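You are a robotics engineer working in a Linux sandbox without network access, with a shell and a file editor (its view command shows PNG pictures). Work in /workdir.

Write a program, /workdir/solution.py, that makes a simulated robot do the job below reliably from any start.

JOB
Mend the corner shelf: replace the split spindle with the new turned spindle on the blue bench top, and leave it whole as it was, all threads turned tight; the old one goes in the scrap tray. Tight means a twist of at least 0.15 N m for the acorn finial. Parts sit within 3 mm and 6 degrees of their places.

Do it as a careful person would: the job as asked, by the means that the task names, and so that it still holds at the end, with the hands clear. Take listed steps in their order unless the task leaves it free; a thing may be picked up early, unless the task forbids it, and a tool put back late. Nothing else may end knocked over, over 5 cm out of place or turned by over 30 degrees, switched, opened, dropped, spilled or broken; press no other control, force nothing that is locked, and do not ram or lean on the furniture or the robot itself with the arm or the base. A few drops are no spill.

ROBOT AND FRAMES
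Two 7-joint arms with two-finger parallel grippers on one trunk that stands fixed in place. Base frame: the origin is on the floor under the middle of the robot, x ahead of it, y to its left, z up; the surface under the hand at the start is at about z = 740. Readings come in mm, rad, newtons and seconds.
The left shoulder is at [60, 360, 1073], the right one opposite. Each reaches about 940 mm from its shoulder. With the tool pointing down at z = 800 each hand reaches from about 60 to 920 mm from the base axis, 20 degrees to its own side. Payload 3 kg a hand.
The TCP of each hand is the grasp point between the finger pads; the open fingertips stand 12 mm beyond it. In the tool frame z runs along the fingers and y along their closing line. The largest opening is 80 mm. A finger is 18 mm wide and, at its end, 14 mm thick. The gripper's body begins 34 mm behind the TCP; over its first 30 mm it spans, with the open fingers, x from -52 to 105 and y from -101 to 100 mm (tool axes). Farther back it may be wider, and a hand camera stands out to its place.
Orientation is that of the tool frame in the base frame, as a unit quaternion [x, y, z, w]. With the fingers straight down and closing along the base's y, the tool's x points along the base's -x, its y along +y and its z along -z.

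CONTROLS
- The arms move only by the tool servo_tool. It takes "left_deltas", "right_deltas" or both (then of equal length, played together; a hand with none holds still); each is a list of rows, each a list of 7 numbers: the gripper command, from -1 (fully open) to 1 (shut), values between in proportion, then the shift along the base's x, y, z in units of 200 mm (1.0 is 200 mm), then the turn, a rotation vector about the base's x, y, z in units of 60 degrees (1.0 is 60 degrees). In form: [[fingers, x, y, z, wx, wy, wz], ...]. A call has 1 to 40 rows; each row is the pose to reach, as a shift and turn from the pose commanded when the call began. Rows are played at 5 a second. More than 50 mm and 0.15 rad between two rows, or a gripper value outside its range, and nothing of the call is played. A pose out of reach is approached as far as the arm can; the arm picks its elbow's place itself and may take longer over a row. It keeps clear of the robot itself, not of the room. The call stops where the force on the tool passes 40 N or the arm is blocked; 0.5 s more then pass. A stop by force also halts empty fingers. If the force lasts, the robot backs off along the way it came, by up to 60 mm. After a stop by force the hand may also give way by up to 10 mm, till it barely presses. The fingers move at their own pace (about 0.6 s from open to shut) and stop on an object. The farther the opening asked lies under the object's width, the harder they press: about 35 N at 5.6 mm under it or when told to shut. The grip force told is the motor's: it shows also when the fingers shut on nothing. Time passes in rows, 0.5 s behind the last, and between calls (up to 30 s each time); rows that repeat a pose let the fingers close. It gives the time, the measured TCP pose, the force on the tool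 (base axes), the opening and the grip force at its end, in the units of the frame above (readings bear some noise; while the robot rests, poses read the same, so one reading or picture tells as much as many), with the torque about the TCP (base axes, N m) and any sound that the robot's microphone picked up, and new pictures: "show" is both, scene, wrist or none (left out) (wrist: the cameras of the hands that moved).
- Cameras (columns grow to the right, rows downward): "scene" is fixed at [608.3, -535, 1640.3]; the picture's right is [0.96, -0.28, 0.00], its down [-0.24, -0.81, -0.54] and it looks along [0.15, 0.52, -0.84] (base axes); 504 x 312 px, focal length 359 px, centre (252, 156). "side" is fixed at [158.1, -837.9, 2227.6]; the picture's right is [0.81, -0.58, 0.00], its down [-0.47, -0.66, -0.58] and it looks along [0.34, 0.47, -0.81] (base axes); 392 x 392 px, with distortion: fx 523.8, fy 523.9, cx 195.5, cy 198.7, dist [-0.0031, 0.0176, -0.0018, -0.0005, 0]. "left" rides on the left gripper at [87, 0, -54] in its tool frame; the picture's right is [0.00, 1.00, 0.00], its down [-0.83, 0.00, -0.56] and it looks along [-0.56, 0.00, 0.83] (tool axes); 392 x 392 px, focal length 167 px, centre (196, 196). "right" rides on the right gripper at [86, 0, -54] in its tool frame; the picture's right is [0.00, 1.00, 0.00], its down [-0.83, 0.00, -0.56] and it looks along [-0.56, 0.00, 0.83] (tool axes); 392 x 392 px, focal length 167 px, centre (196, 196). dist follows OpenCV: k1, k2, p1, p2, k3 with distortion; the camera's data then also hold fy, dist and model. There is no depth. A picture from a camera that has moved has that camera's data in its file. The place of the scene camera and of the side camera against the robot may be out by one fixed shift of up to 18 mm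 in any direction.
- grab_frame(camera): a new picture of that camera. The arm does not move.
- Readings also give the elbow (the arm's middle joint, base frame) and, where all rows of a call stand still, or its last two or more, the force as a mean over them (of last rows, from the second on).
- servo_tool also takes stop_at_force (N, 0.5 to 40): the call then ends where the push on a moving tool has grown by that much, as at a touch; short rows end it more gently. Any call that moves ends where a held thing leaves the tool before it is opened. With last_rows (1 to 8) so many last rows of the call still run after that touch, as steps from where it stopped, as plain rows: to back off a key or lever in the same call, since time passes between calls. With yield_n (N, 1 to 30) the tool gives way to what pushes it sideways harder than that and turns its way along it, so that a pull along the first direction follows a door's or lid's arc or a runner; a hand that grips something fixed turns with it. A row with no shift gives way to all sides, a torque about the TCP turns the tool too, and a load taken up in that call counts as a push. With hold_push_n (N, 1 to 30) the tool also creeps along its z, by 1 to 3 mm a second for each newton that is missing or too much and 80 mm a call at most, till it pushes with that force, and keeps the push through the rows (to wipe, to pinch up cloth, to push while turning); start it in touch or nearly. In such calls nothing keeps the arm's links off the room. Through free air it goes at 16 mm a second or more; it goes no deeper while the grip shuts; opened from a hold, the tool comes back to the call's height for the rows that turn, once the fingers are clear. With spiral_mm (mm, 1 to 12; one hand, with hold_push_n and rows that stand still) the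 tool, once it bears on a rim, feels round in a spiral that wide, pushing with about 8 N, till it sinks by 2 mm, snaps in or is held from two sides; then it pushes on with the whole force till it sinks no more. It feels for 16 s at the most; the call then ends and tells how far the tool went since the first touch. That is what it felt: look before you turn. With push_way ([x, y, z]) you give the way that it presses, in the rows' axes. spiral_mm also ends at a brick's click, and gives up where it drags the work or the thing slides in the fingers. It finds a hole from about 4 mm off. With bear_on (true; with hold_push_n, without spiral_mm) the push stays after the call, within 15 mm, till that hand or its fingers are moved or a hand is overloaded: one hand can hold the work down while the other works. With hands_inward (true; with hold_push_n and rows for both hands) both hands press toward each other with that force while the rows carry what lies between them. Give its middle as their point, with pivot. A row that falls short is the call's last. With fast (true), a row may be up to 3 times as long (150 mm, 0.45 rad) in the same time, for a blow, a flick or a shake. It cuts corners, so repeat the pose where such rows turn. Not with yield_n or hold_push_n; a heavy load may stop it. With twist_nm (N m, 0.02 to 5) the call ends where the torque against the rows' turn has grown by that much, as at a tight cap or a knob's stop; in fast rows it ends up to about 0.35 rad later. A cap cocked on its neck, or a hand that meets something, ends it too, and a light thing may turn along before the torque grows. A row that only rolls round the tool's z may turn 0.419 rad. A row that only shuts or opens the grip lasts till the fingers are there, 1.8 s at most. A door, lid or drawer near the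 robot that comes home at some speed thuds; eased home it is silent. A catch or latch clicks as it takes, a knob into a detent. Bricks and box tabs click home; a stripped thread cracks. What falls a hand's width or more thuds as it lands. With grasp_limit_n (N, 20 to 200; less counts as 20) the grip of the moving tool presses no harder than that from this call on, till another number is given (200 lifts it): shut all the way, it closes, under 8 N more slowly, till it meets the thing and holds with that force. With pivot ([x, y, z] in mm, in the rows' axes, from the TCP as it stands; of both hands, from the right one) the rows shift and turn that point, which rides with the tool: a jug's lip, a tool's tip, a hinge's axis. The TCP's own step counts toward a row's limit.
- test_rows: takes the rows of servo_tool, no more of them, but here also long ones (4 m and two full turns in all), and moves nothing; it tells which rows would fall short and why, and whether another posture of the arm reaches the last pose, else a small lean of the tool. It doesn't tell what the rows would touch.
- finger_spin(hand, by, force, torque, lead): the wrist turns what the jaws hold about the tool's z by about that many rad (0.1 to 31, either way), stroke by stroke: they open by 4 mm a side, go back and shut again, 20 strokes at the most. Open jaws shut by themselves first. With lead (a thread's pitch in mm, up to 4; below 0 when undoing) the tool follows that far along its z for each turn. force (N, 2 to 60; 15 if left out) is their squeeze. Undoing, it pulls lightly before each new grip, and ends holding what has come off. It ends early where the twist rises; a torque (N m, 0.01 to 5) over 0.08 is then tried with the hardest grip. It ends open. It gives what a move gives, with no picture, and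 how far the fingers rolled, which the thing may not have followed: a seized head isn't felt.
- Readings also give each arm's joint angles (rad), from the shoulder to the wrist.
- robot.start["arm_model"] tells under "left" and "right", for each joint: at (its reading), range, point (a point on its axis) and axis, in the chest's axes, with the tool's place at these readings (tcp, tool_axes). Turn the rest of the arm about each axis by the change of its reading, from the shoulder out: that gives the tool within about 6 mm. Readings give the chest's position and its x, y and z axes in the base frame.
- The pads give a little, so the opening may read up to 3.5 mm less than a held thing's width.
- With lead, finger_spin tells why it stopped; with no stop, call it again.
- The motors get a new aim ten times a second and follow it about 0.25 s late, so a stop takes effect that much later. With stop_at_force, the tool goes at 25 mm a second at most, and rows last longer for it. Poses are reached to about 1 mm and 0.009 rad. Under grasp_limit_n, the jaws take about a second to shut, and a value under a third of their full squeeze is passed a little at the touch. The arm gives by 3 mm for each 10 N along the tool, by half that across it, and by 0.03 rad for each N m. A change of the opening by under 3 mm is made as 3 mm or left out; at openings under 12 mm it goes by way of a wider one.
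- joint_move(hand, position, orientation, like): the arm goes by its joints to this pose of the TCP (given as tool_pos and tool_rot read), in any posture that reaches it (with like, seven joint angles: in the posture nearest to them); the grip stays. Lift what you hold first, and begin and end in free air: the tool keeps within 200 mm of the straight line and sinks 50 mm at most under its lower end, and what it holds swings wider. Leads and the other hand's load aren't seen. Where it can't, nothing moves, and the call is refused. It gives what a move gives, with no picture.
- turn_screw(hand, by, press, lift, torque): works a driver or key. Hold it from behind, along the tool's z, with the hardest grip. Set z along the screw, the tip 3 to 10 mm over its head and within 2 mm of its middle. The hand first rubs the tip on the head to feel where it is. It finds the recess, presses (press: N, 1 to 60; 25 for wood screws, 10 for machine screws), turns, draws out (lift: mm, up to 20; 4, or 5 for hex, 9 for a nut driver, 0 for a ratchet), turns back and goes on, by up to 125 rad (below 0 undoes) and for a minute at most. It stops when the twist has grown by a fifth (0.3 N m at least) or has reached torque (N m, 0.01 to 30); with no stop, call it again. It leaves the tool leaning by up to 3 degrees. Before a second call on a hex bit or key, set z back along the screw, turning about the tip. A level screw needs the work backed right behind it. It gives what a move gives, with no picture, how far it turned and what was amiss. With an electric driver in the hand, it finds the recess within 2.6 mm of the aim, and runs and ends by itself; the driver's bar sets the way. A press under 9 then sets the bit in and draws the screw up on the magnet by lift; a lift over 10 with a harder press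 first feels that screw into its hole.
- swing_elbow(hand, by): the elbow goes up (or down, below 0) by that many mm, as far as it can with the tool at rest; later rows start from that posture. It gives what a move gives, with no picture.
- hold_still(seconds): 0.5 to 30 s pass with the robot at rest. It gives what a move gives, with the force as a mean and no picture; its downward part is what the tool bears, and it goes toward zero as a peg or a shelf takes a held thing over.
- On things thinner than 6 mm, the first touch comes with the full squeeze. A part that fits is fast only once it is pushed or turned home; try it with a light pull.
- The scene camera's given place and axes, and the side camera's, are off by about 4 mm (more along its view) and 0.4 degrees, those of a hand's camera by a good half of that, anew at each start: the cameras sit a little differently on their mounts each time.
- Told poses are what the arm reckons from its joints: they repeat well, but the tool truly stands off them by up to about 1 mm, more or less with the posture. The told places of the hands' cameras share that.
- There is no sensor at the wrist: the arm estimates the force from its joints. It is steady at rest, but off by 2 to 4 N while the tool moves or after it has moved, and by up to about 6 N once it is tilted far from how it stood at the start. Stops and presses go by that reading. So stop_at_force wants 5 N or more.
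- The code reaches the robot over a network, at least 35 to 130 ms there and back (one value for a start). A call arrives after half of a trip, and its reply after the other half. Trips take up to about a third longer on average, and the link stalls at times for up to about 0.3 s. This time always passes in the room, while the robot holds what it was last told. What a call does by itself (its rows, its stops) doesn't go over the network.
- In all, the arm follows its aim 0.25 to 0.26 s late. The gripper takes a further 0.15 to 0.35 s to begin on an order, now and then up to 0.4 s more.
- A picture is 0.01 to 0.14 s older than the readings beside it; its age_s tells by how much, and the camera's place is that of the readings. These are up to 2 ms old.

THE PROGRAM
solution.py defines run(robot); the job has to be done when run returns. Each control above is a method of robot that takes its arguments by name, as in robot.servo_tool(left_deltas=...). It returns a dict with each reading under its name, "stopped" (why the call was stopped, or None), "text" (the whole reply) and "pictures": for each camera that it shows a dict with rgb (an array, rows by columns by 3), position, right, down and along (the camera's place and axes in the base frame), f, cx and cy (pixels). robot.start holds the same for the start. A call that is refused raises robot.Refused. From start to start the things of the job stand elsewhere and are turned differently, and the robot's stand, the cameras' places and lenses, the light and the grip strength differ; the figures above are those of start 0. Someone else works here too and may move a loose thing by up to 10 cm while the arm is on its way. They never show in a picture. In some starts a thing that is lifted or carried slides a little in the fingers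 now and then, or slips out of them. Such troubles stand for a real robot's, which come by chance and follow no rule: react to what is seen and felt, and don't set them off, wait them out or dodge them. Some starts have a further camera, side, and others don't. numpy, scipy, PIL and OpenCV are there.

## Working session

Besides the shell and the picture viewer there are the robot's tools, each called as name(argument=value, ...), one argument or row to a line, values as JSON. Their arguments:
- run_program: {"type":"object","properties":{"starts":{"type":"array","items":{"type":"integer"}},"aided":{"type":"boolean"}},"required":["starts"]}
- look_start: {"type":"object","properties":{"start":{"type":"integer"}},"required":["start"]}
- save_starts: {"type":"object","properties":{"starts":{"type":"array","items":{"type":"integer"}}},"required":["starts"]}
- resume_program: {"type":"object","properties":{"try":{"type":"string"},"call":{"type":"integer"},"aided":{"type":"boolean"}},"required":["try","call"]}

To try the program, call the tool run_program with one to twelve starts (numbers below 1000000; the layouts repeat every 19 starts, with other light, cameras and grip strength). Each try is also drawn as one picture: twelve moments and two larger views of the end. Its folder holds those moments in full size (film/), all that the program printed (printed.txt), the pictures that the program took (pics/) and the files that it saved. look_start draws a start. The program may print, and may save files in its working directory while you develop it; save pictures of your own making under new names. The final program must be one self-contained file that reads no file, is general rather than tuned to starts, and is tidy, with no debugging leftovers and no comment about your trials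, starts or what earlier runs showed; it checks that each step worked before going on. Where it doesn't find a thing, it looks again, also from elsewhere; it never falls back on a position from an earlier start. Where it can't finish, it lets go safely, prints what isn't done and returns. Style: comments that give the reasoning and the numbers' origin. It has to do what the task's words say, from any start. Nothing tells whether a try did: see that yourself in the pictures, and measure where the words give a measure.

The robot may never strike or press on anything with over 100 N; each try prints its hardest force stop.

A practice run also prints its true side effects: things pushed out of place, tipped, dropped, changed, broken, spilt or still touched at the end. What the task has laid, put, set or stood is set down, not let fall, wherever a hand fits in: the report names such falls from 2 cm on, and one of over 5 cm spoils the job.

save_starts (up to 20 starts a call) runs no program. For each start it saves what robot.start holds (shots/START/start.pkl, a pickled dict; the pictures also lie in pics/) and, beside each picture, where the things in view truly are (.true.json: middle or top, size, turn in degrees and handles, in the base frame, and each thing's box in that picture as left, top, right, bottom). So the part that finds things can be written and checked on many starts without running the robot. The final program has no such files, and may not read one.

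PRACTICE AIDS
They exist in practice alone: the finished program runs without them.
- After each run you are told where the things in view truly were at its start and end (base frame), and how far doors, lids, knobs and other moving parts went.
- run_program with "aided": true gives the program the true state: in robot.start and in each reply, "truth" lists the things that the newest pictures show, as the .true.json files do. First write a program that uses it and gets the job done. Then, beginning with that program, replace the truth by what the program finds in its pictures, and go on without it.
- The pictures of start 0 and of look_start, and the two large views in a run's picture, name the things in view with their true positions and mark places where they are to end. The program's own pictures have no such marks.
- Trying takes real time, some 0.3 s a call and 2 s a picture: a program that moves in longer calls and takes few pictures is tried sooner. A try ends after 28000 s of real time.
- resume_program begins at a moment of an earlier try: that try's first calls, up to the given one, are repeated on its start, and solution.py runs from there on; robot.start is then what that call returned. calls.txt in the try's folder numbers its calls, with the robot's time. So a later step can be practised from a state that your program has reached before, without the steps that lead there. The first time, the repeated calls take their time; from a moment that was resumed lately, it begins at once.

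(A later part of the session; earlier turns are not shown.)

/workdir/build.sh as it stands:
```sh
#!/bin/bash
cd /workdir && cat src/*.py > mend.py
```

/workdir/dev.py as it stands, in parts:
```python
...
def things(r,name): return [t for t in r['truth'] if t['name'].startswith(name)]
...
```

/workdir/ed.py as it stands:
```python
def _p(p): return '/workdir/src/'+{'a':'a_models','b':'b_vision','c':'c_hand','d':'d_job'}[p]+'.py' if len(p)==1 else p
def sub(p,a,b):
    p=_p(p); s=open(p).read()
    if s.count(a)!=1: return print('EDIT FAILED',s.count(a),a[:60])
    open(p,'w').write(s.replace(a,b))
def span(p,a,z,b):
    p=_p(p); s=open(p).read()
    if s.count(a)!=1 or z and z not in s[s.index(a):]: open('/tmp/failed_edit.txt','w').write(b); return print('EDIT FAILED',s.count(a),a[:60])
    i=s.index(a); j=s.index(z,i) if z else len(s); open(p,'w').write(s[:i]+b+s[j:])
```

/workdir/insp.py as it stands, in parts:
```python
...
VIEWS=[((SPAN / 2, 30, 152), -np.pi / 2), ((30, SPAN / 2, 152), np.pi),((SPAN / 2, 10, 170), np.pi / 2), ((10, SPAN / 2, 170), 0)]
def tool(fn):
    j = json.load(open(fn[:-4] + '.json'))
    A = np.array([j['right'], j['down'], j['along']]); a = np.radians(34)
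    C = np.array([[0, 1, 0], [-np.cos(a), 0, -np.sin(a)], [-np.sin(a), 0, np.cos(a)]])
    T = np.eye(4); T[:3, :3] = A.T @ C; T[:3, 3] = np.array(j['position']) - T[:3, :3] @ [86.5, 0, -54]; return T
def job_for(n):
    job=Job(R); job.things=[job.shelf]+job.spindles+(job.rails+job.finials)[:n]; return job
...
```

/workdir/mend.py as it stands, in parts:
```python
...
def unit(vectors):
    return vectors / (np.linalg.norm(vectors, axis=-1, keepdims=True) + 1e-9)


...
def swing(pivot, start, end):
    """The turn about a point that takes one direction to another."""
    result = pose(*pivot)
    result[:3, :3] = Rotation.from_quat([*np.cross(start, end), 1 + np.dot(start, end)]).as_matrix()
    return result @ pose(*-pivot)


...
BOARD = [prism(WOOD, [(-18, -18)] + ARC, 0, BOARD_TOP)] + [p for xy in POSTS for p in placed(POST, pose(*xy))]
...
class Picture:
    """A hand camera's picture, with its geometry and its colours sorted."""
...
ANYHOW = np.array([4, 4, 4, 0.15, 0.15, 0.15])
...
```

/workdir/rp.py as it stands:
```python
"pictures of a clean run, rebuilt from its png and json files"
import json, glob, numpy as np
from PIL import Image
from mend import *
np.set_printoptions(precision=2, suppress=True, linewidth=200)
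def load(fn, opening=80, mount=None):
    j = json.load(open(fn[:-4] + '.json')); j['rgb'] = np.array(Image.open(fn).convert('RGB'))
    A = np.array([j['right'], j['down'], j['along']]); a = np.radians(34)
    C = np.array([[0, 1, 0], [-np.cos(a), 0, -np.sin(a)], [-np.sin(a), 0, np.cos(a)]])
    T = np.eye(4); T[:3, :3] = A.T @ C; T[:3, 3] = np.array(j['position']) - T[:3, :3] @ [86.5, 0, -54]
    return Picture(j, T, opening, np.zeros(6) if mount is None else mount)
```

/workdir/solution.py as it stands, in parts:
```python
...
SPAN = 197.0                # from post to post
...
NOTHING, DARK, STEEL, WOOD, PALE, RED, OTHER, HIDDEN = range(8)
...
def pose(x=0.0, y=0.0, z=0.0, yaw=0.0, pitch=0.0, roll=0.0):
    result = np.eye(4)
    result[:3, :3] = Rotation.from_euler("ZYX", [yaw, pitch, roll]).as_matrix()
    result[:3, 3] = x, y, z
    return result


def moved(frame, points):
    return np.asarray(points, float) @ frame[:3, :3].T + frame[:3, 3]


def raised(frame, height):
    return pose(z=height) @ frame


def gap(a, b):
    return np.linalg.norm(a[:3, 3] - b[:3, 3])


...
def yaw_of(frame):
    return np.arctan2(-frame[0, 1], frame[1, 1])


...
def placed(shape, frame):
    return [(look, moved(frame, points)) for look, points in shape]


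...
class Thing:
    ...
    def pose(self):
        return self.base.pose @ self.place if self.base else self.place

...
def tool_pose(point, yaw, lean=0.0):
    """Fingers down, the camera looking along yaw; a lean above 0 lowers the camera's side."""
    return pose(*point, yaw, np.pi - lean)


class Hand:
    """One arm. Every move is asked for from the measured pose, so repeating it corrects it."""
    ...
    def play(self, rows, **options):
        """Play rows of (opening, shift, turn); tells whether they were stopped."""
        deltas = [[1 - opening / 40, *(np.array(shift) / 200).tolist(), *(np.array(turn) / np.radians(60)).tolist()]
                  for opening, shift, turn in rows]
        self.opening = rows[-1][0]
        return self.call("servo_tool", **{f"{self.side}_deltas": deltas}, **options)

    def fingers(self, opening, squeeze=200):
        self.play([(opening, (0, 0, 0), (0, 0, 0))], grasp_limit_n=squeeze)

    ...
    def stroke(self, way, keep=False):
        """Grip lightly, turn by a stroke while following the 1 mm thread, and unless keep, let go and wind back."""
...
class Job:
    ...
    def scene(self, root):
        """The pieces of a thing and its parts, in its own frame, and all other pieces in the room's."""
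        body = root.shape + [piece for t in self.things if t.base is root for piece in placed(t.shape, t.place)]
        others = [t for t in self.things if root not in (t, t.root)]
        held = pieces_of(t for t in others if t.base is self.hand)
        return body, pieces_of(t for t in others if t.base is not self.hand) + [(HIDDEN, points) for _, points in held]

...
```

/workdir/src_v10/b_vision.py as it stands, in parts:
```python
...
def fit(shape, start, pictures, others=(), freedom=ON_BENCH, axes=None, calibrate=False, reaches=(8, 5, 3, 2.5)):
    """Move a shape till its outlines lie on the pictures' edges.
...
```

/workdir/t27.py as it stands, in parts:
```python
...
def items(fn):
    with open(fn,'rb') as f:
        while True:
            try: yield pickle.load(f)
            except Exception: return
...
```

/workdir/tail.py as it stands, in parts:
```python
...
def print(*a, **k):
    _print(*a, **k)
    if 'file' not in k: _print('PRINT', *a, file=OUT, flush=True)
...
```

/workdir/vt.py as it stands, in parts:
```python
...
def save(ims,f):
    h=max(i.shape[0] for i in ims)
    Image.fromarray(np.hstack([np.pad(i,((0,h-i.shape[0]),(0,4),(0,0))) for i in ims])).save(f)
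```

View /workdir/pics/m1.png

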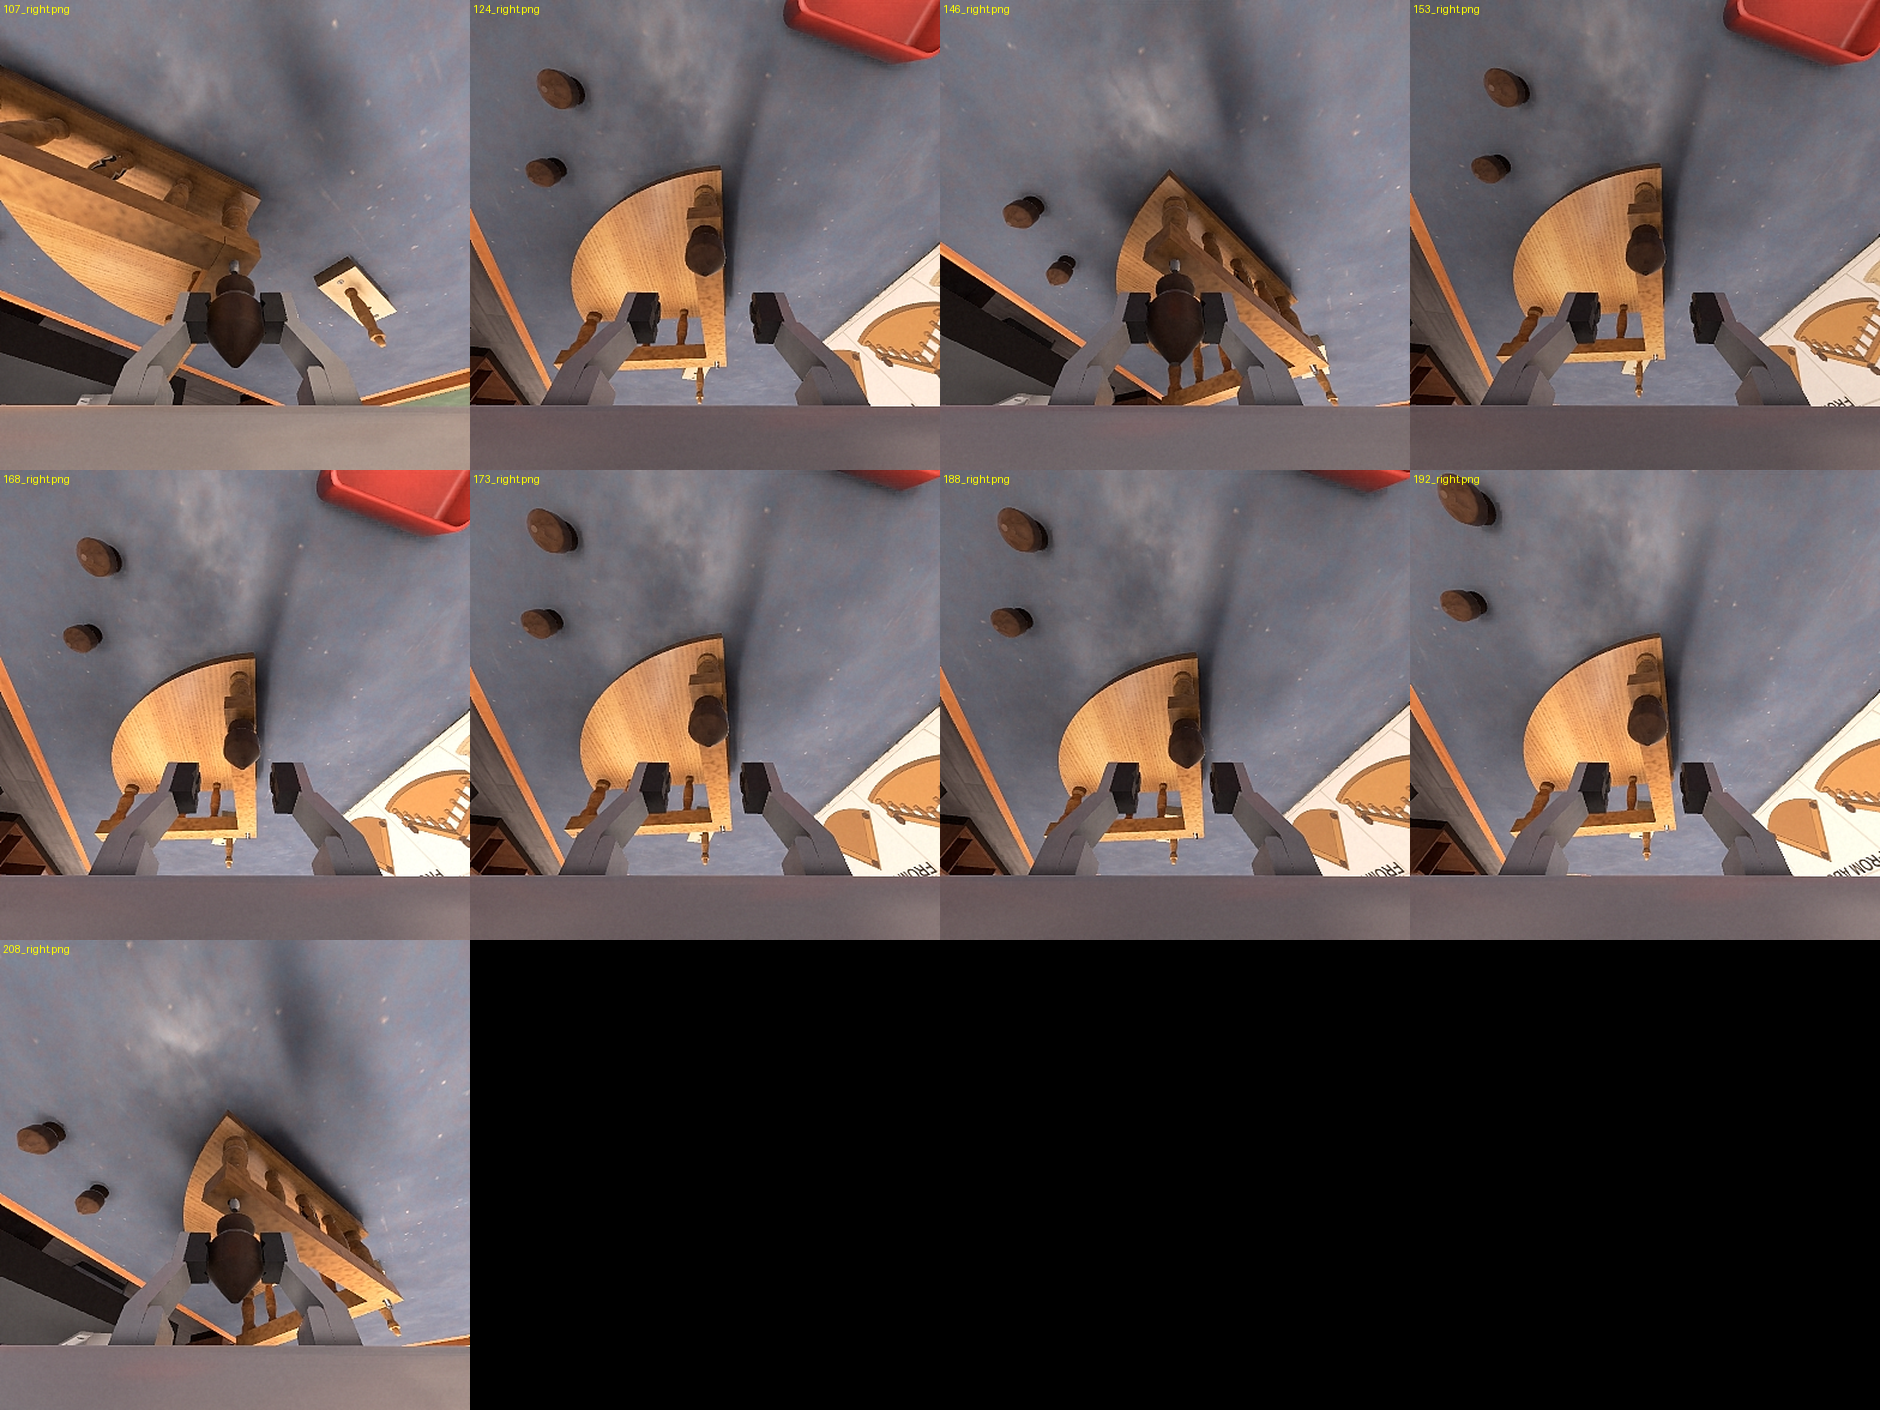

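```bash
cd /workdir && cat > diag.py <<'E'


def run(robot):
    np.set_printoptions(precision=2, suppress=True, linewidth=220)
    hand = Hand(robot, "right"); hand.opening = 36
    def show(tag, pic=True):
        r = hand.reply
        print(tag, r['clock'], r['right_tool_pos'], 'yaw', round(np.degrees(yaw_of(hand.pose))), 'F', r['right_ft_force'], 'T', r['right_wrist_torque'], 'w', r['right_grip_width'], r['right_gripper_force'], r['stopped'])
        if pic:
            g = robot.grab_frame(camera='right')
            for t in g.get('truth', []):
                if 'centre' in t and (('acorn' in t['name'] and t['centre'][2] > 800) or 'galleried' in t['name']):
                    print('     ', {k: v for k, v in t.items() if k not in ('box', 'boxes', 'size')})
    show('start')
    try:
        hand.stroke(1)
    except Failed as e:
        print(e)
    print(hand.reply['text'][:600])
    show('after')
E
cat final_v8.py diag.py > solution.py
```

```text
(no output)
```

resume_program(
  try="073_start721",
  call=129,
  aided=true,
)

```text
start 721: the program ran to its end; ended at 355 s after 3 calls; force stops 0; side effects: gallery finial2 is still touched; picture: runs/074_start721/film.png
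truly, at the start (base frame, mm): galleried corner shelf middle [572.0, -107.0, 793.0], turned 107.0 degrees; turned spindle middle [684.0, -127.0, 790.0], turned 107.0 degrees; turned spindle middle [715.0, -360.0, 789.0], turned -90.0 degrees; turned spindle middle [655.0, -33.0, 790.0], turned 107.0 degrees; turned spindle middle [652.0, -188.0, 790.0], turned 107.0 degrees; turned spindle middle [605.0, -203.0, 790.0], turned 107.0 degrees; turned spindle middle [558.0, -217.0, 790.0], turned 107.0 degrees; lower gallery rail middle [669.0, -78.0, 829.0], turned 107.0 degrees; upper gallery rail middle [603.0, -203.0, 829.0], turned -163.0 degrees; acorn finial middle [699.0, -174.0, 857.0], turned 107.0 degrees; acorn finial middle [640.0, 14.0, 857.0], turned 107.0 degrees; acorn finial middle [511.0, -232.0, 857.0], turned 107.0 degrees; split spindle middle [670.0, -80.0, 790.0], turned 107.0 degrees; scrap tray top [715.0, 230.0, 744.0], turned -90.0 degrees; scrap tray middle [715.0, 230.0, 757.0], turned -90.0 degrees
truly, at the end (base frame, mm): galleried corner shelf middle [575.0, -131.0, 793.0], turned 109.0 degrees; turned spindle middle [687.0, -147.0, 790.0], turned 108.0 degrees; turned spindle middle [715.0, -360.0, 789.0], turned -90.0 degrees; turned spindle middle [655.0, -54.0, 790.0], turned 108.0 degrees; turned spindle middle [656.0, -210.0, 790.0], turned 108.0 degrees; turned spindle middle [609.0, -226.0, 790.0], turned 107.0 degrees; turned spindle middle [563.0, -241.0, 790.0], turned 107.0 degrees; lower gallery rail middle [670.0, -99.0, 829.0], turned 109.0 degrees; upper gallery rail middle [607.0, -226.0, 829.0], turned -161.0 degrees; acorn finial middle [501.0, 75.0, 759.0], turned 51.0 degrees; acorn finial middle [640.0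, -8.0, 863.0], turned 131.0 degrees; acorn finial middle [475.0, 0.0, 759.0], turned 46.0 degrees; split spindle middle [671.0, -101.0, 790.0], turned 108.0 degrees; scrap tray top [715.0, 230.0, 744.0], turned -90.0 degrees; scrap tray middle [715.0, 230.0, 757.0], turned -90.0 degrees; shelf leaflet middle [1047.0, -149.0, 873.0], turned -94.0 degrees
start 351.1 [634.8, 13.5, 864.6] yaw -66 F [-0.6, 0.4, -1.9] T [-0.04, -0.13, -0.04] w 36.1 0.0 None
      {'name': 'galleried corner shelf', 'centre': [568.0, -110.0, 793.0], 'yaw': 110.0, 'tilt': 0, 'foot_top_z': [740.0, 845.0]}
      {'name': 'acorn finial', 'centre': [630.0, 15.0, 863.0], 'yaw': 133.0, 'tilt': 0, 'foot_top_z': [844.0, 882.0]}
a finial can't be turned
clock: 354.7
left_tool_pos: [370.0, 360.2, 1200.0]
left_tool_rot: [0.0, 1.0, 0.001, 0.0]
left_ft_force: [-1.1, 0.9, -0.3]
left_wrist_torque: [-0.07, -0.14, 0.04]
left_grip_width: 79.9
left_gripper_force: 0.0
left_joint angles: [0.002, -0.792, 0.0, 2.438, -0.002, 1.496, 0.002]
left_elbow: [-107.0, 359.9, 1354.1]
right_tool_pos: [634.3, 13.6, 865.4]
right_tool_rot: [0.864, -0.504, -0.003, -0.001]
right_ft_force: [-1.3, 2.1, -1.1]
right_wrist_torque: [-0.14, -0.29, -0.12]
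right_grip_width: 0.0
right_gripper_force: 26.0
right_joint angles: [-0.047, 0.845, 0.766, 1.618, -0.677, 0.963, -1.134]
right
after 354.7 [634.3, 13.6, 865.4] yaw 119 F [-1.3, 2.1, -1.1] T [-0.14, -0.29, -0.12] w 0.0 26.0 stopped in row 9 (right hand): the held thing left the tool; the commanded pose is now the measured one
      {'name': 'galleried corner shelf', 'centre': [575.0, -131.0, 793.0], 'yaw': 109.0, 'tilt': 0, 'foot_top_z': [740.0, 845.0]}
      {'name': 'acorn finial', 'centre': [640.0, -8.0, 863.0], 'yaw': 131.0, 'tilt': 0, 'foot_top_z': [844.0, 882.0]}
```

```bash
cd /workdir && cat > diag0.py <<'E'


def run(robot):
    np.set_printoptions(precision=2, suppress=True, linewidth=220)
    hand = Hand(robot, "right"); hand.opening = 36
    def show(tag):
        r = hand.reply
        g = robot.grab_frame(camera='right')
        a = [t for t in g.get('truth', []) if 'centre' in t and 'acorn' in t['name'] and t['centre'][2] > 800]
        print(tag, r['clock'], r['right_tool_pos'], 'yaw', round(np.degrees(yaw_of(hand.pose))), 'F', r['right_ft_force'], 'Tz', r['right_wrist_torque'][2], 'w', r['right_grip_width'], r['right_gripper_force'], (r['stopped'] or '')[:60], [(t['centre'], t['yaw'], t['tilt']) for t in a])
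        return a[0]['centre'] if a else None
    body(hand, show)
E
cat > diag1.py <<'E'

def body(hand, show):
    show('start')
    hand.fingers(0, 20); show('grip20')
    for k in range(5):
        hand.play([(0, (0, 0, 0), (0, 0, 0.41))], grasp_limit_n=20); show('turn')
E
cat final_v8.py diag0.py diag1.py > solution.py
```

```text
(no output)
```

resume_program(
  try="073_start721",
  call=129,
  aided=true,
)

```text
start 721: the program ran to its end; ended at 358 s after 13 calls; force stops 0; side effects: gallery finial2 is still touched; picture: runs/075_start721/film.png
truly, at the start (base frame, mm): galleried corner shelf middle [572.0, -107.0, 793.0], turned 107.0 degrees; turned spindle middle [684.0, -127.0, 790.0], turned 107.0 degrees; turned spindle middle [715.0, -360.0, 789.0], turned -90.0 degrees; turned spindle middle [655.0, -33.0, 790.0], turned 107.0 degrees; turned spindle middle [652.0, -188.0, 790.0], turned 107.0 degrees; turned spindle middle [605.0, -203.0, 790.0], turned 107.0 degrees; turned spindle middle [558.0, -217.0, 790.0], turned 107.0 degrees; lower gallery rail middle [669.0, -78.0, 829.0], turned 107.0 degrees; upper gallery rail middle [603.0, -203.0, 829.0], turned -163.0 degrees; acorn finial middle [699.0, -174.0, 857.0], turned 107.0 degrees; acorn finial middle [640.0, 14.0, 857.0], turned 107.0 degrees; acorn finial middle [511.0, -232.0, 857.0], turned 107.0 degrees; split spindle middle [670.0, -80.0, 790.0], turned 107.0 degrees; scrap tray top [715.0, 230.0, 744.0], turned -90.0 degrees; scrap tray middle [715.0, 230.0, 757.0], turned -90.0 degrees
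truly, at the end (base frame, mm): galleried corner shelf middle [569.0, -122.0, 793.0], turned 112.0 degrees; turned spindle middle [681.0, -133.0, 790.0], turned 111.0 degrees; turned spindle middle [715.0, -360.0, 789.0], turned -90.0 degrees; turned spindle middle [645.0, -41.0, 790.0], turned 112.0 degrees; turned spindle middle [654.0, -197.0, 790.0], turned 111.0 degrees; turned spindle middle [608.0, -215.0, 790.0], turned 110.0 degrees; turned spindle middle [563.0, -233.0, 790.0], turned 110.0 degrees; lower gallery rail middle [662.0, -85.0, 829.0], turned 112.0 degrees; upper gallery rail middle [606.0, -216.0, 829.0], turned -158.0 degrees; acorn finial middle [501.0, 75.0, 759.0], turned 51.0 degrees; acorn finial middle [627.0, 5.0, 863.0], turned 135.0 degrees; acorn finial middle [475.0, 0.0, 759.0], turned 46.0 degrees; split spindle middle [663.0, -87.0, 790.0], turned 111.0 degrees; scrap tray top [715.0, 230.0, 744.0], turned -90.0 degrees; scrap tray middle [715.0, 230.0, 757.0], turned -90.0 degrees; shelf leaflet middle [1047.0, -149.0, 873.0], turned -94.0 degrees
start 351.1 [634.8, 13.5, 864.6] yaw -66 F [-0.6, 0.4, -1.9] Tz -0.04 w 36.1 0.0  [([630.0, 15.0, 863.0], 133.0, 0)]
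grip20 352.7 [634.3, 13.4, 864.5] yaw -66 F [-1.1, -0.3, -1.3] Tz -0.05 w 24.4 17.6  [([633.0, 16.0, 863.0], 131.0, 0)]
turn 353.6 [633.9, 13.8, 864.6] yaw -42 F [-1.3, 0.6, -1.5] Tz -0.36 w 24.9 19.0  [([632.0, 16.0, 863.0], 133.0, 0)]
turn 354.4 [634.4, 14.1, 864.8] yaw -19 F [-1.6, 0.6, 0.3] Tz -0.34 w 24.8 19.6  [([630.0, 16.0, 863.0], 133.0, 0)]
turn 355.3 [634.1, 14.3, 864.9] yaw 5 F [-1.2, 2.8, -1.6] Tz -0.34 w 24.5 18.5  [([628.0, 14.0, 863.0], 134.0, 0)]
turn 356.2 [633.9, 14.2, 864.9] yaw 28 F [-4.1, 3.0, -0.1] Tz -0.37 w 24.4 17.8  [([626.0, 10.0, 863.0], 134.0, 0)]
turn 357.8 [634.4, 14.2, 864.8] yaw 52 F [-4.2, 2.7, -1.7] Tz -0.14 w 23.1 17.5  [([627.0, 5.0, 863.0], 135.0, 0)]
```

```bash
cd /workdir && cp final_v8.py solution.py && grep -n "^def fit" -A62 src/b_vision.py; grep -n "^ON_BENCH\|^ANYHOW" src/*.py; nproc; cat > lifts.py <<'E'
import sys, pickle, os
from rp import *
from insp import tool, job_for, VIEWS, R
from multiprocessing import Pool
def one(run):
    fs=sorted(glob.glob(run+'/pics/*_right.png'),key=lambda f:int(os.path.basename(f).split('_')[0])); Ts=[tool(f) for f in fs]
    mount=np.zeros(6); out=[]
    for k in range(len(fs)-3):
        z=sorted(T[2,3] for T in Ts[k:k+4])
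        if (np.abs(np.array(z)-[896,896,910,910])<[7,7,3,3]).all(): break
    pics=[load(f,80,mount) for f in fs[k:k+4]]
    cands=[T@inv(tool_pose(*v)) for T in Ts[k:k+4] for v in VIEWS if (T[2,3]>905)==(v[0][2]>160)]
    S=max(cands,key=lambda c:sum(np.exp(-gap(c,d)/20) for d in cands)); S=pose(*S[:2,3],740,yaw_of(S))
    job=job_for(5); job.shelf.place=S
    job.shelf.place,m=fit(job.scene(job.shelf)[0],S,pics,calibrate=True)
    parts=job.finials+job.rails[::-1]+[min(job.spindles,key=lambda s:np.hypot(s.seat[0,3]-SPAN/2,s.seat[1,3]))]
    i=k+5
    for part in parts:
        up=12+(7 if isinstance(part,Finial) else 0)
        while i<len(fs):
            d=moved(inv(part.pose),Ts[i][:3,3])-[0,0,part.hold+up]
            if abs(d[2])<3.5 and np.hypot(*d[:2])<25: break
            i+=1
        else: break
        body=job.scene(job.shelf)[0]
        job.shelf.place,m0=fit(body,job.shelf.pose,[load(fs[i-1],46,mount)])
        held=[(HIDDEN,p) for _,p in placed(part.shape,raised(part.pose,up))]
        job.things.remove(part)
        out.append((fs[i],mount.copy(),part.name,part.width,part.seat,job.shelf.pose,job.scene(job.shelf)[0],held,m0)); i+=1
    return out
if __name__=='__main__':
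    runs=[r for p in sys.argv[1:] for r in sorted(glob.glob(f'runs/{p}_*'))]
    with Pool(os.cpu_count()) as p: res=sum(p.map(one,runs),[])
    pickle.dump(res,open('/tmp/lifts.pkl','wb')); print(len(res), np.sort([r[-1] for r in res])[:10])
E
time OMP_NUM_THREADS=1 python lifts.py 073 065
```

```text
162:def fit(shape, start, pictures, others=(), freedom=ON_BENCH, axes=None, calibrate=False, reaches=(8, 5, 3, 2.5)):
163-    """Move a shape till its outlines lie on the pictures' edges.
164-
165-    Gives its pose and the share of its outline that then matches. With calibrate, the
166-    camera's place on the hand is corrected as well: roughly by one view, finely by views from all round.
167-    """
168-    frame = np.eye(4) if axes is None else axes.copy()
169-    if axes is None:
170-        frame[:3, 3] = start[:3, 3]
171-    rest = inv(frame) @ start
172-    values, match = np.zeros(12 if calibrate else 6), 0.0
173-
174-    def where(v):
175-        return frame @ nudge(v[:6] * freedom) @ rest
176-
177-    def misses(v, sightings):
178-        now, mount = where(v), v[6:] * MOUNT_ERROR if calibrate else None
179-        return np.concatenate([((picture.project(moved(now, points), mount) - found) * normals).sum(1)
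180-                               for picture, points, normals, found in sightings])
181-
182-    for reach in reaches:
183-        now, sightings, expected = where(values), [], 0
184-        for picture in pictures:
185-            points, normals, found, distinct = picture.edges(placed(shape, now), list(others), reach)
186-            sightings.append((picture, moved(inv(now), points[distinct]), normals[distinct], found[distinct]))
187-            expected += len(points)
188-        if expected < 12:
189-            return start, 0.0
190-        values = least_squares(lambda v: np.r_[misses(v, sightings), np.repeat(v, 25) / 5], values,
191-                               loss="cauchy", f_scale=reach / 5, max_nfev=15).x
192-        if calibrate:
193-            pictures[0].mount[:] = values[6:] * MOUNT_ERROR
194-        match = np.sum(np.abs(misses(values, sightings)) < 1.2) / expected
195-    return where(values), match
196-
197-
198-def pinpoint(piece, picture):
199-    """The level shift that sets a stud on a grey spot in the wood, or a socket on a dark one; none if no spot shows.
200-
201-    The shelf's outline alone can be 4 mm out, where a side in deep shadow is lost against the bench.
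202-    """
203-    for look, outline in picture.outlines([piece]):
204-        image = picture.warmth if look == STEEL else 0.3 * picture.light
205-        shifts = np.mgrid[-7:7:0.2, -7:7:0.2, 0:1].reshape(3, -1).T
206-        rim = spaced(outline, 1)[0]
207-        core, inner, outer = (picture.read(image, picture.project(rim + grown * (rim - rim.mean(0)) + shifts[:, None]))
208-                              for grown in (-0.7, -0.25, 0.35))
209-        best = np.argmax((2 * outer - inner - core).mean(1))
210-        if np.percentile(outer[best], 25) - core[best].mean() > 0.06:
211-            return pose(*shifts[best])
212-    return pose()
213-
214-
215-def search(shape, picture, centre, others, radius=330, step=4.0):
216-    """Find a shape on the bench within radius of centre. Gives what fit gives.
217-
218-    The likely places are those where its colour fills it and bare bench surrounds it;
219-    the outline decides between them.
220-    """
221-    chance = np.random.default_rng(0)
222-    sizes = np.array([np.linalg.norm(np.ptp(points, axis=0)) ** 1.5 for _, points in shape])
223-    inside = np.array([points.mean(0) + np.sqrt(chance.uniform(0.1, 0.9)) * (chance.choice(points) - points.mean(0))
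224-                       for _, points in (shape[k] for k in chance.choice(len(shape), 240, p=sizes / sizes.sum()))])
src/b_vision.py:155:ON_BENCH = np.array([8, 8, 0, 0, 0, 0.1])
src/b_vision.py:156:ANYHOW = np.array([4, 4, 4, 0.15, 0.15, 0.15])
2
141 [0.71 0.73 0.78 0.78 0.79 0.79 0.8  0.81 0.81 0.81]
real	0m17.082s
user	0m30.885s
sys	0m0.455s
```

```bash
cd /workdir && cat > lifts2.py <<'E'
import sys, pickle, os
from rp import *
from multiprocessing import Pool
def load2(fn, opening, mount, M):
    j = json.load(open(fn[:-4] + '.json')); j['rgb'] = np.array(Image.open(fn).convert('RGB'))
    for k in ('right','down','along'): j[k]=M[:3,:3]@j[k]
    j['position']=moved(M,j['position'])
    A = np.array([j['right'], j['down'], j['along']]); a = np.radians(34)
    C = np.array([[0, 1, 0], [-np.cos(a), 0, -np.sin(a)], [-np.sin(a), 0, np.cos(a)]])
    T = np.eye(4); T[:3, :3] = A.T @ C; T[:3, 3] = np.array(j['position']) - T[:3, :3] @ [86.5, 0, -54]
    return Picture(j, T, opening, mount)
def test(p,S,seat,body,held):
    f,m=fit(body,raised(S,3),[p],held,ANYHOW*[1,1,2,.2,.2,.2]); h=((f-S)@seat)[2,3]
    b,mb=fit(body,S,[p],held)
    g,mg=fit(body,b,[p],held,ANYHOW*[1,1,2,.2,.2,.2]); hg=((g-S)@seat)[2,3]
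    return [h,m,mb,hg,mg],b
def one(r):
    fn,mount,name,w,seat,S,body,held,_=r
    a,b=test(load2(fn,w,mount,np.eye(4)),S,seat,body,held)
    # the same picture, had the shelf tipped up with the hand about its far edge
    d=unit(np.r_[np.array([80,80])-seat[:2,3],0]); far=seat[:3,3]*[1,1,0]+d*((BOARD[0][1]-seat[:3,3])@d).max()
    L=np.linalg.norm(far[:2]-seat[:2,3]); M=b@swing(far,-d,unit(-d+[0,0,11/L]))@inv(b)
    c,_=test(load2(fn,w,mount,M),S,seat,body,held)
    return a+c
if __name__=='__main__':
    rs=pickle.load(open('/tmp/lifts.pkl','rb'))
    with Pool(2) as p: X=np.array(p.map(one,rs))
    np.save('/tmp/lifts.npy',X)
    for k in np.argsort(-X[:,0])[:10]: print(rs[k][0][5:],rs[k][2],X[k])
    print(np.percentile(X,[0,5,25,50,75,95,100],axis=0))
    print('free-bench', np.percentile(X[:,1]-X[:,2],[0,5,25,50,75,95,100]), np.percentile(X[:,6]-X[:,7],[0,5,25,50,75,95,100]))
    fin=np.array(['finial' in r[2] for r in rs])
    for nm,rule in dict(old=lambda Y:(Y[:,1]>.5)&(Y[:,0]>9), m0=lambda Y:(Y[:,1]>Y[:,2])&(Y[:,0]>9), m05=lambda Y:(Y[:,1]>Y[:,2]+.05)&(Y[:,0]>9), m1=lambda Y:(Y[:,1]>Y[:,2]+.1)&(Y[:,0]>9), m1_7=lambda Y:(Y[:,1]>Y[:,2]+.1)&(Y[:,0]>7),m2_7=lambda Y:(Y[:,1]>Y[:,2]+.2)&(Y[:,0]>7)).items():
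        print(nm,'false',rule(X[:,:5]).sum(),'caught',rule(X[:,5:]).mean().round(2),rule(X[fin,5:]).mean().round(2))
E
time OMP_NUM_THREADS=1 python lifts2.py
```

```text
073_start721/pics/146_right.png third finial [9.42 0.88 0.86 9.47 0.89 8.55 0.78 0.73 8.63 0.79]
073_start719/pics/140_right.png third finial [ 8.56  0.92  0.85  7.02  0.92 22.11  0.84  0.73 18.6   0.83]
073_start723/pics/142_right.png third finial [ 7.54  0.98  0.92  7.9   0.97 15.52  0.89  0.75 15.64  0.9 ]
073_start722/pics/159_right.png third finial [ 6.25  0.96  0.91  6.4   0.96 10.21  0.79  0.69 11.02  0.81]
073_start720/pics/160_right.png third finial [ 4.75  0.98  0.91  4.55  0.98 13.74  0.86  0.68 13.34  0.86]
065_start617/pics/154_right.png third finial [ 2.37  0.98  0.97  2.45  0.98 12.87  0.89  0.73 12.98  0.89]
073_start717/pics/082_right.png first finial [ 1.75  0.99  0.99  1.89  0.99 12.76  1.    0.8  12.32  1.  ]
065_start707/pics/136_right.png third finial [ 1.69  0.97  0.95  2.12  0.97 11.43  0.86  0.64 11.97  0.87]
065_start704/pics/136_right.png third finial [ 1.54  0.96  0.96  1.63  0.96 11.34  0.87  0.7  11.42  0.87]
073_start725/pics/154_right.png third finial [ 0.99  0.98  0.97  0.99  0.98 11.92  0.97  0.82 11.87  0.98]
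[[-3.01  0.67  0.68 -2.96  0.67  4.05  0.68  0.11  0.86  0.47]
 [-1.63  0.8   0.76 -1.22  0.8   7.42  0.76  0.38  1.44  0.58]
 [-0.45  0.92  0.91 -0.47  0.93  9.53  0.86  0.58  8.29  0.79]
 [ 0.02  0.99  0.98 -0.09  0.99 10.56  0.92  0.71 10.31  0.89]
 [ 0.41  1.    1.    0.29  1.   11.07  0.97  0.78 10.86  0.96]
 [ 1.69  1.    1.    1.89  1.   11.87  1.    0.84 11.75  1.  ]
 [ 9.42  1.    1.    9.47  1.   22.11  1.    0.9  18.6   1.  ]]
free-bench [-0.02 -0.01  0.    0.    0.01  0.06  0.18] [0.03 0.09 0.15 0.2  0.34 0.51 0.76]
old false 1 caught 0.78 0.93
m0 false 1 caught 0.78 0.93
m05 false 0 caught 0.78 0.93
m1 false 0 caught 0.75 0.9
m1_7 false 0 caught 0.92 0.94
m2_7 false 0 caught 0.52 0.36
real	0m44.602s
user	1m25.643s
sys	0m0.487s
```

```bash
cd /workdir && python - <<'E'
from ed import sub
sub('d','''            if match > 0.5 and ((found - shelf.pose) @ place)[2, 3] > 9:    # one view tells height only roughly
''','''            _, standing = fit(body, shelf.pose, [picture], others)
            # One view tells height only roughly, so a raised shelf also has to match better than one on the bench.
            if match > max(0.5, standing + 0.1) and ((found - shelf.pose) @ place)[2, 3] > 7:
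''')
E
./build.sh && cp mend.py solution.py && cp mend.py final_v9.py && python -c "import solution" && awk 'length>120' solution.py | wc -l; diff final_v8.py solution.py
```

```text
0
1282c1282,1284
<             if match > 0.5 and ((found - shelf.pose) @ place)[2, 3] > 9:    # one view tells height only roughly
---
>             _, standing = fit(body, shelf.pose, [picture], others)
>             # One view tells height only roughly, so a raised shelf also has to match better than one on the bench.
>             if match > max(0.5, standing + 0.1) and ((found - shelf.pose) @ place)[2, 3] > 7:
```

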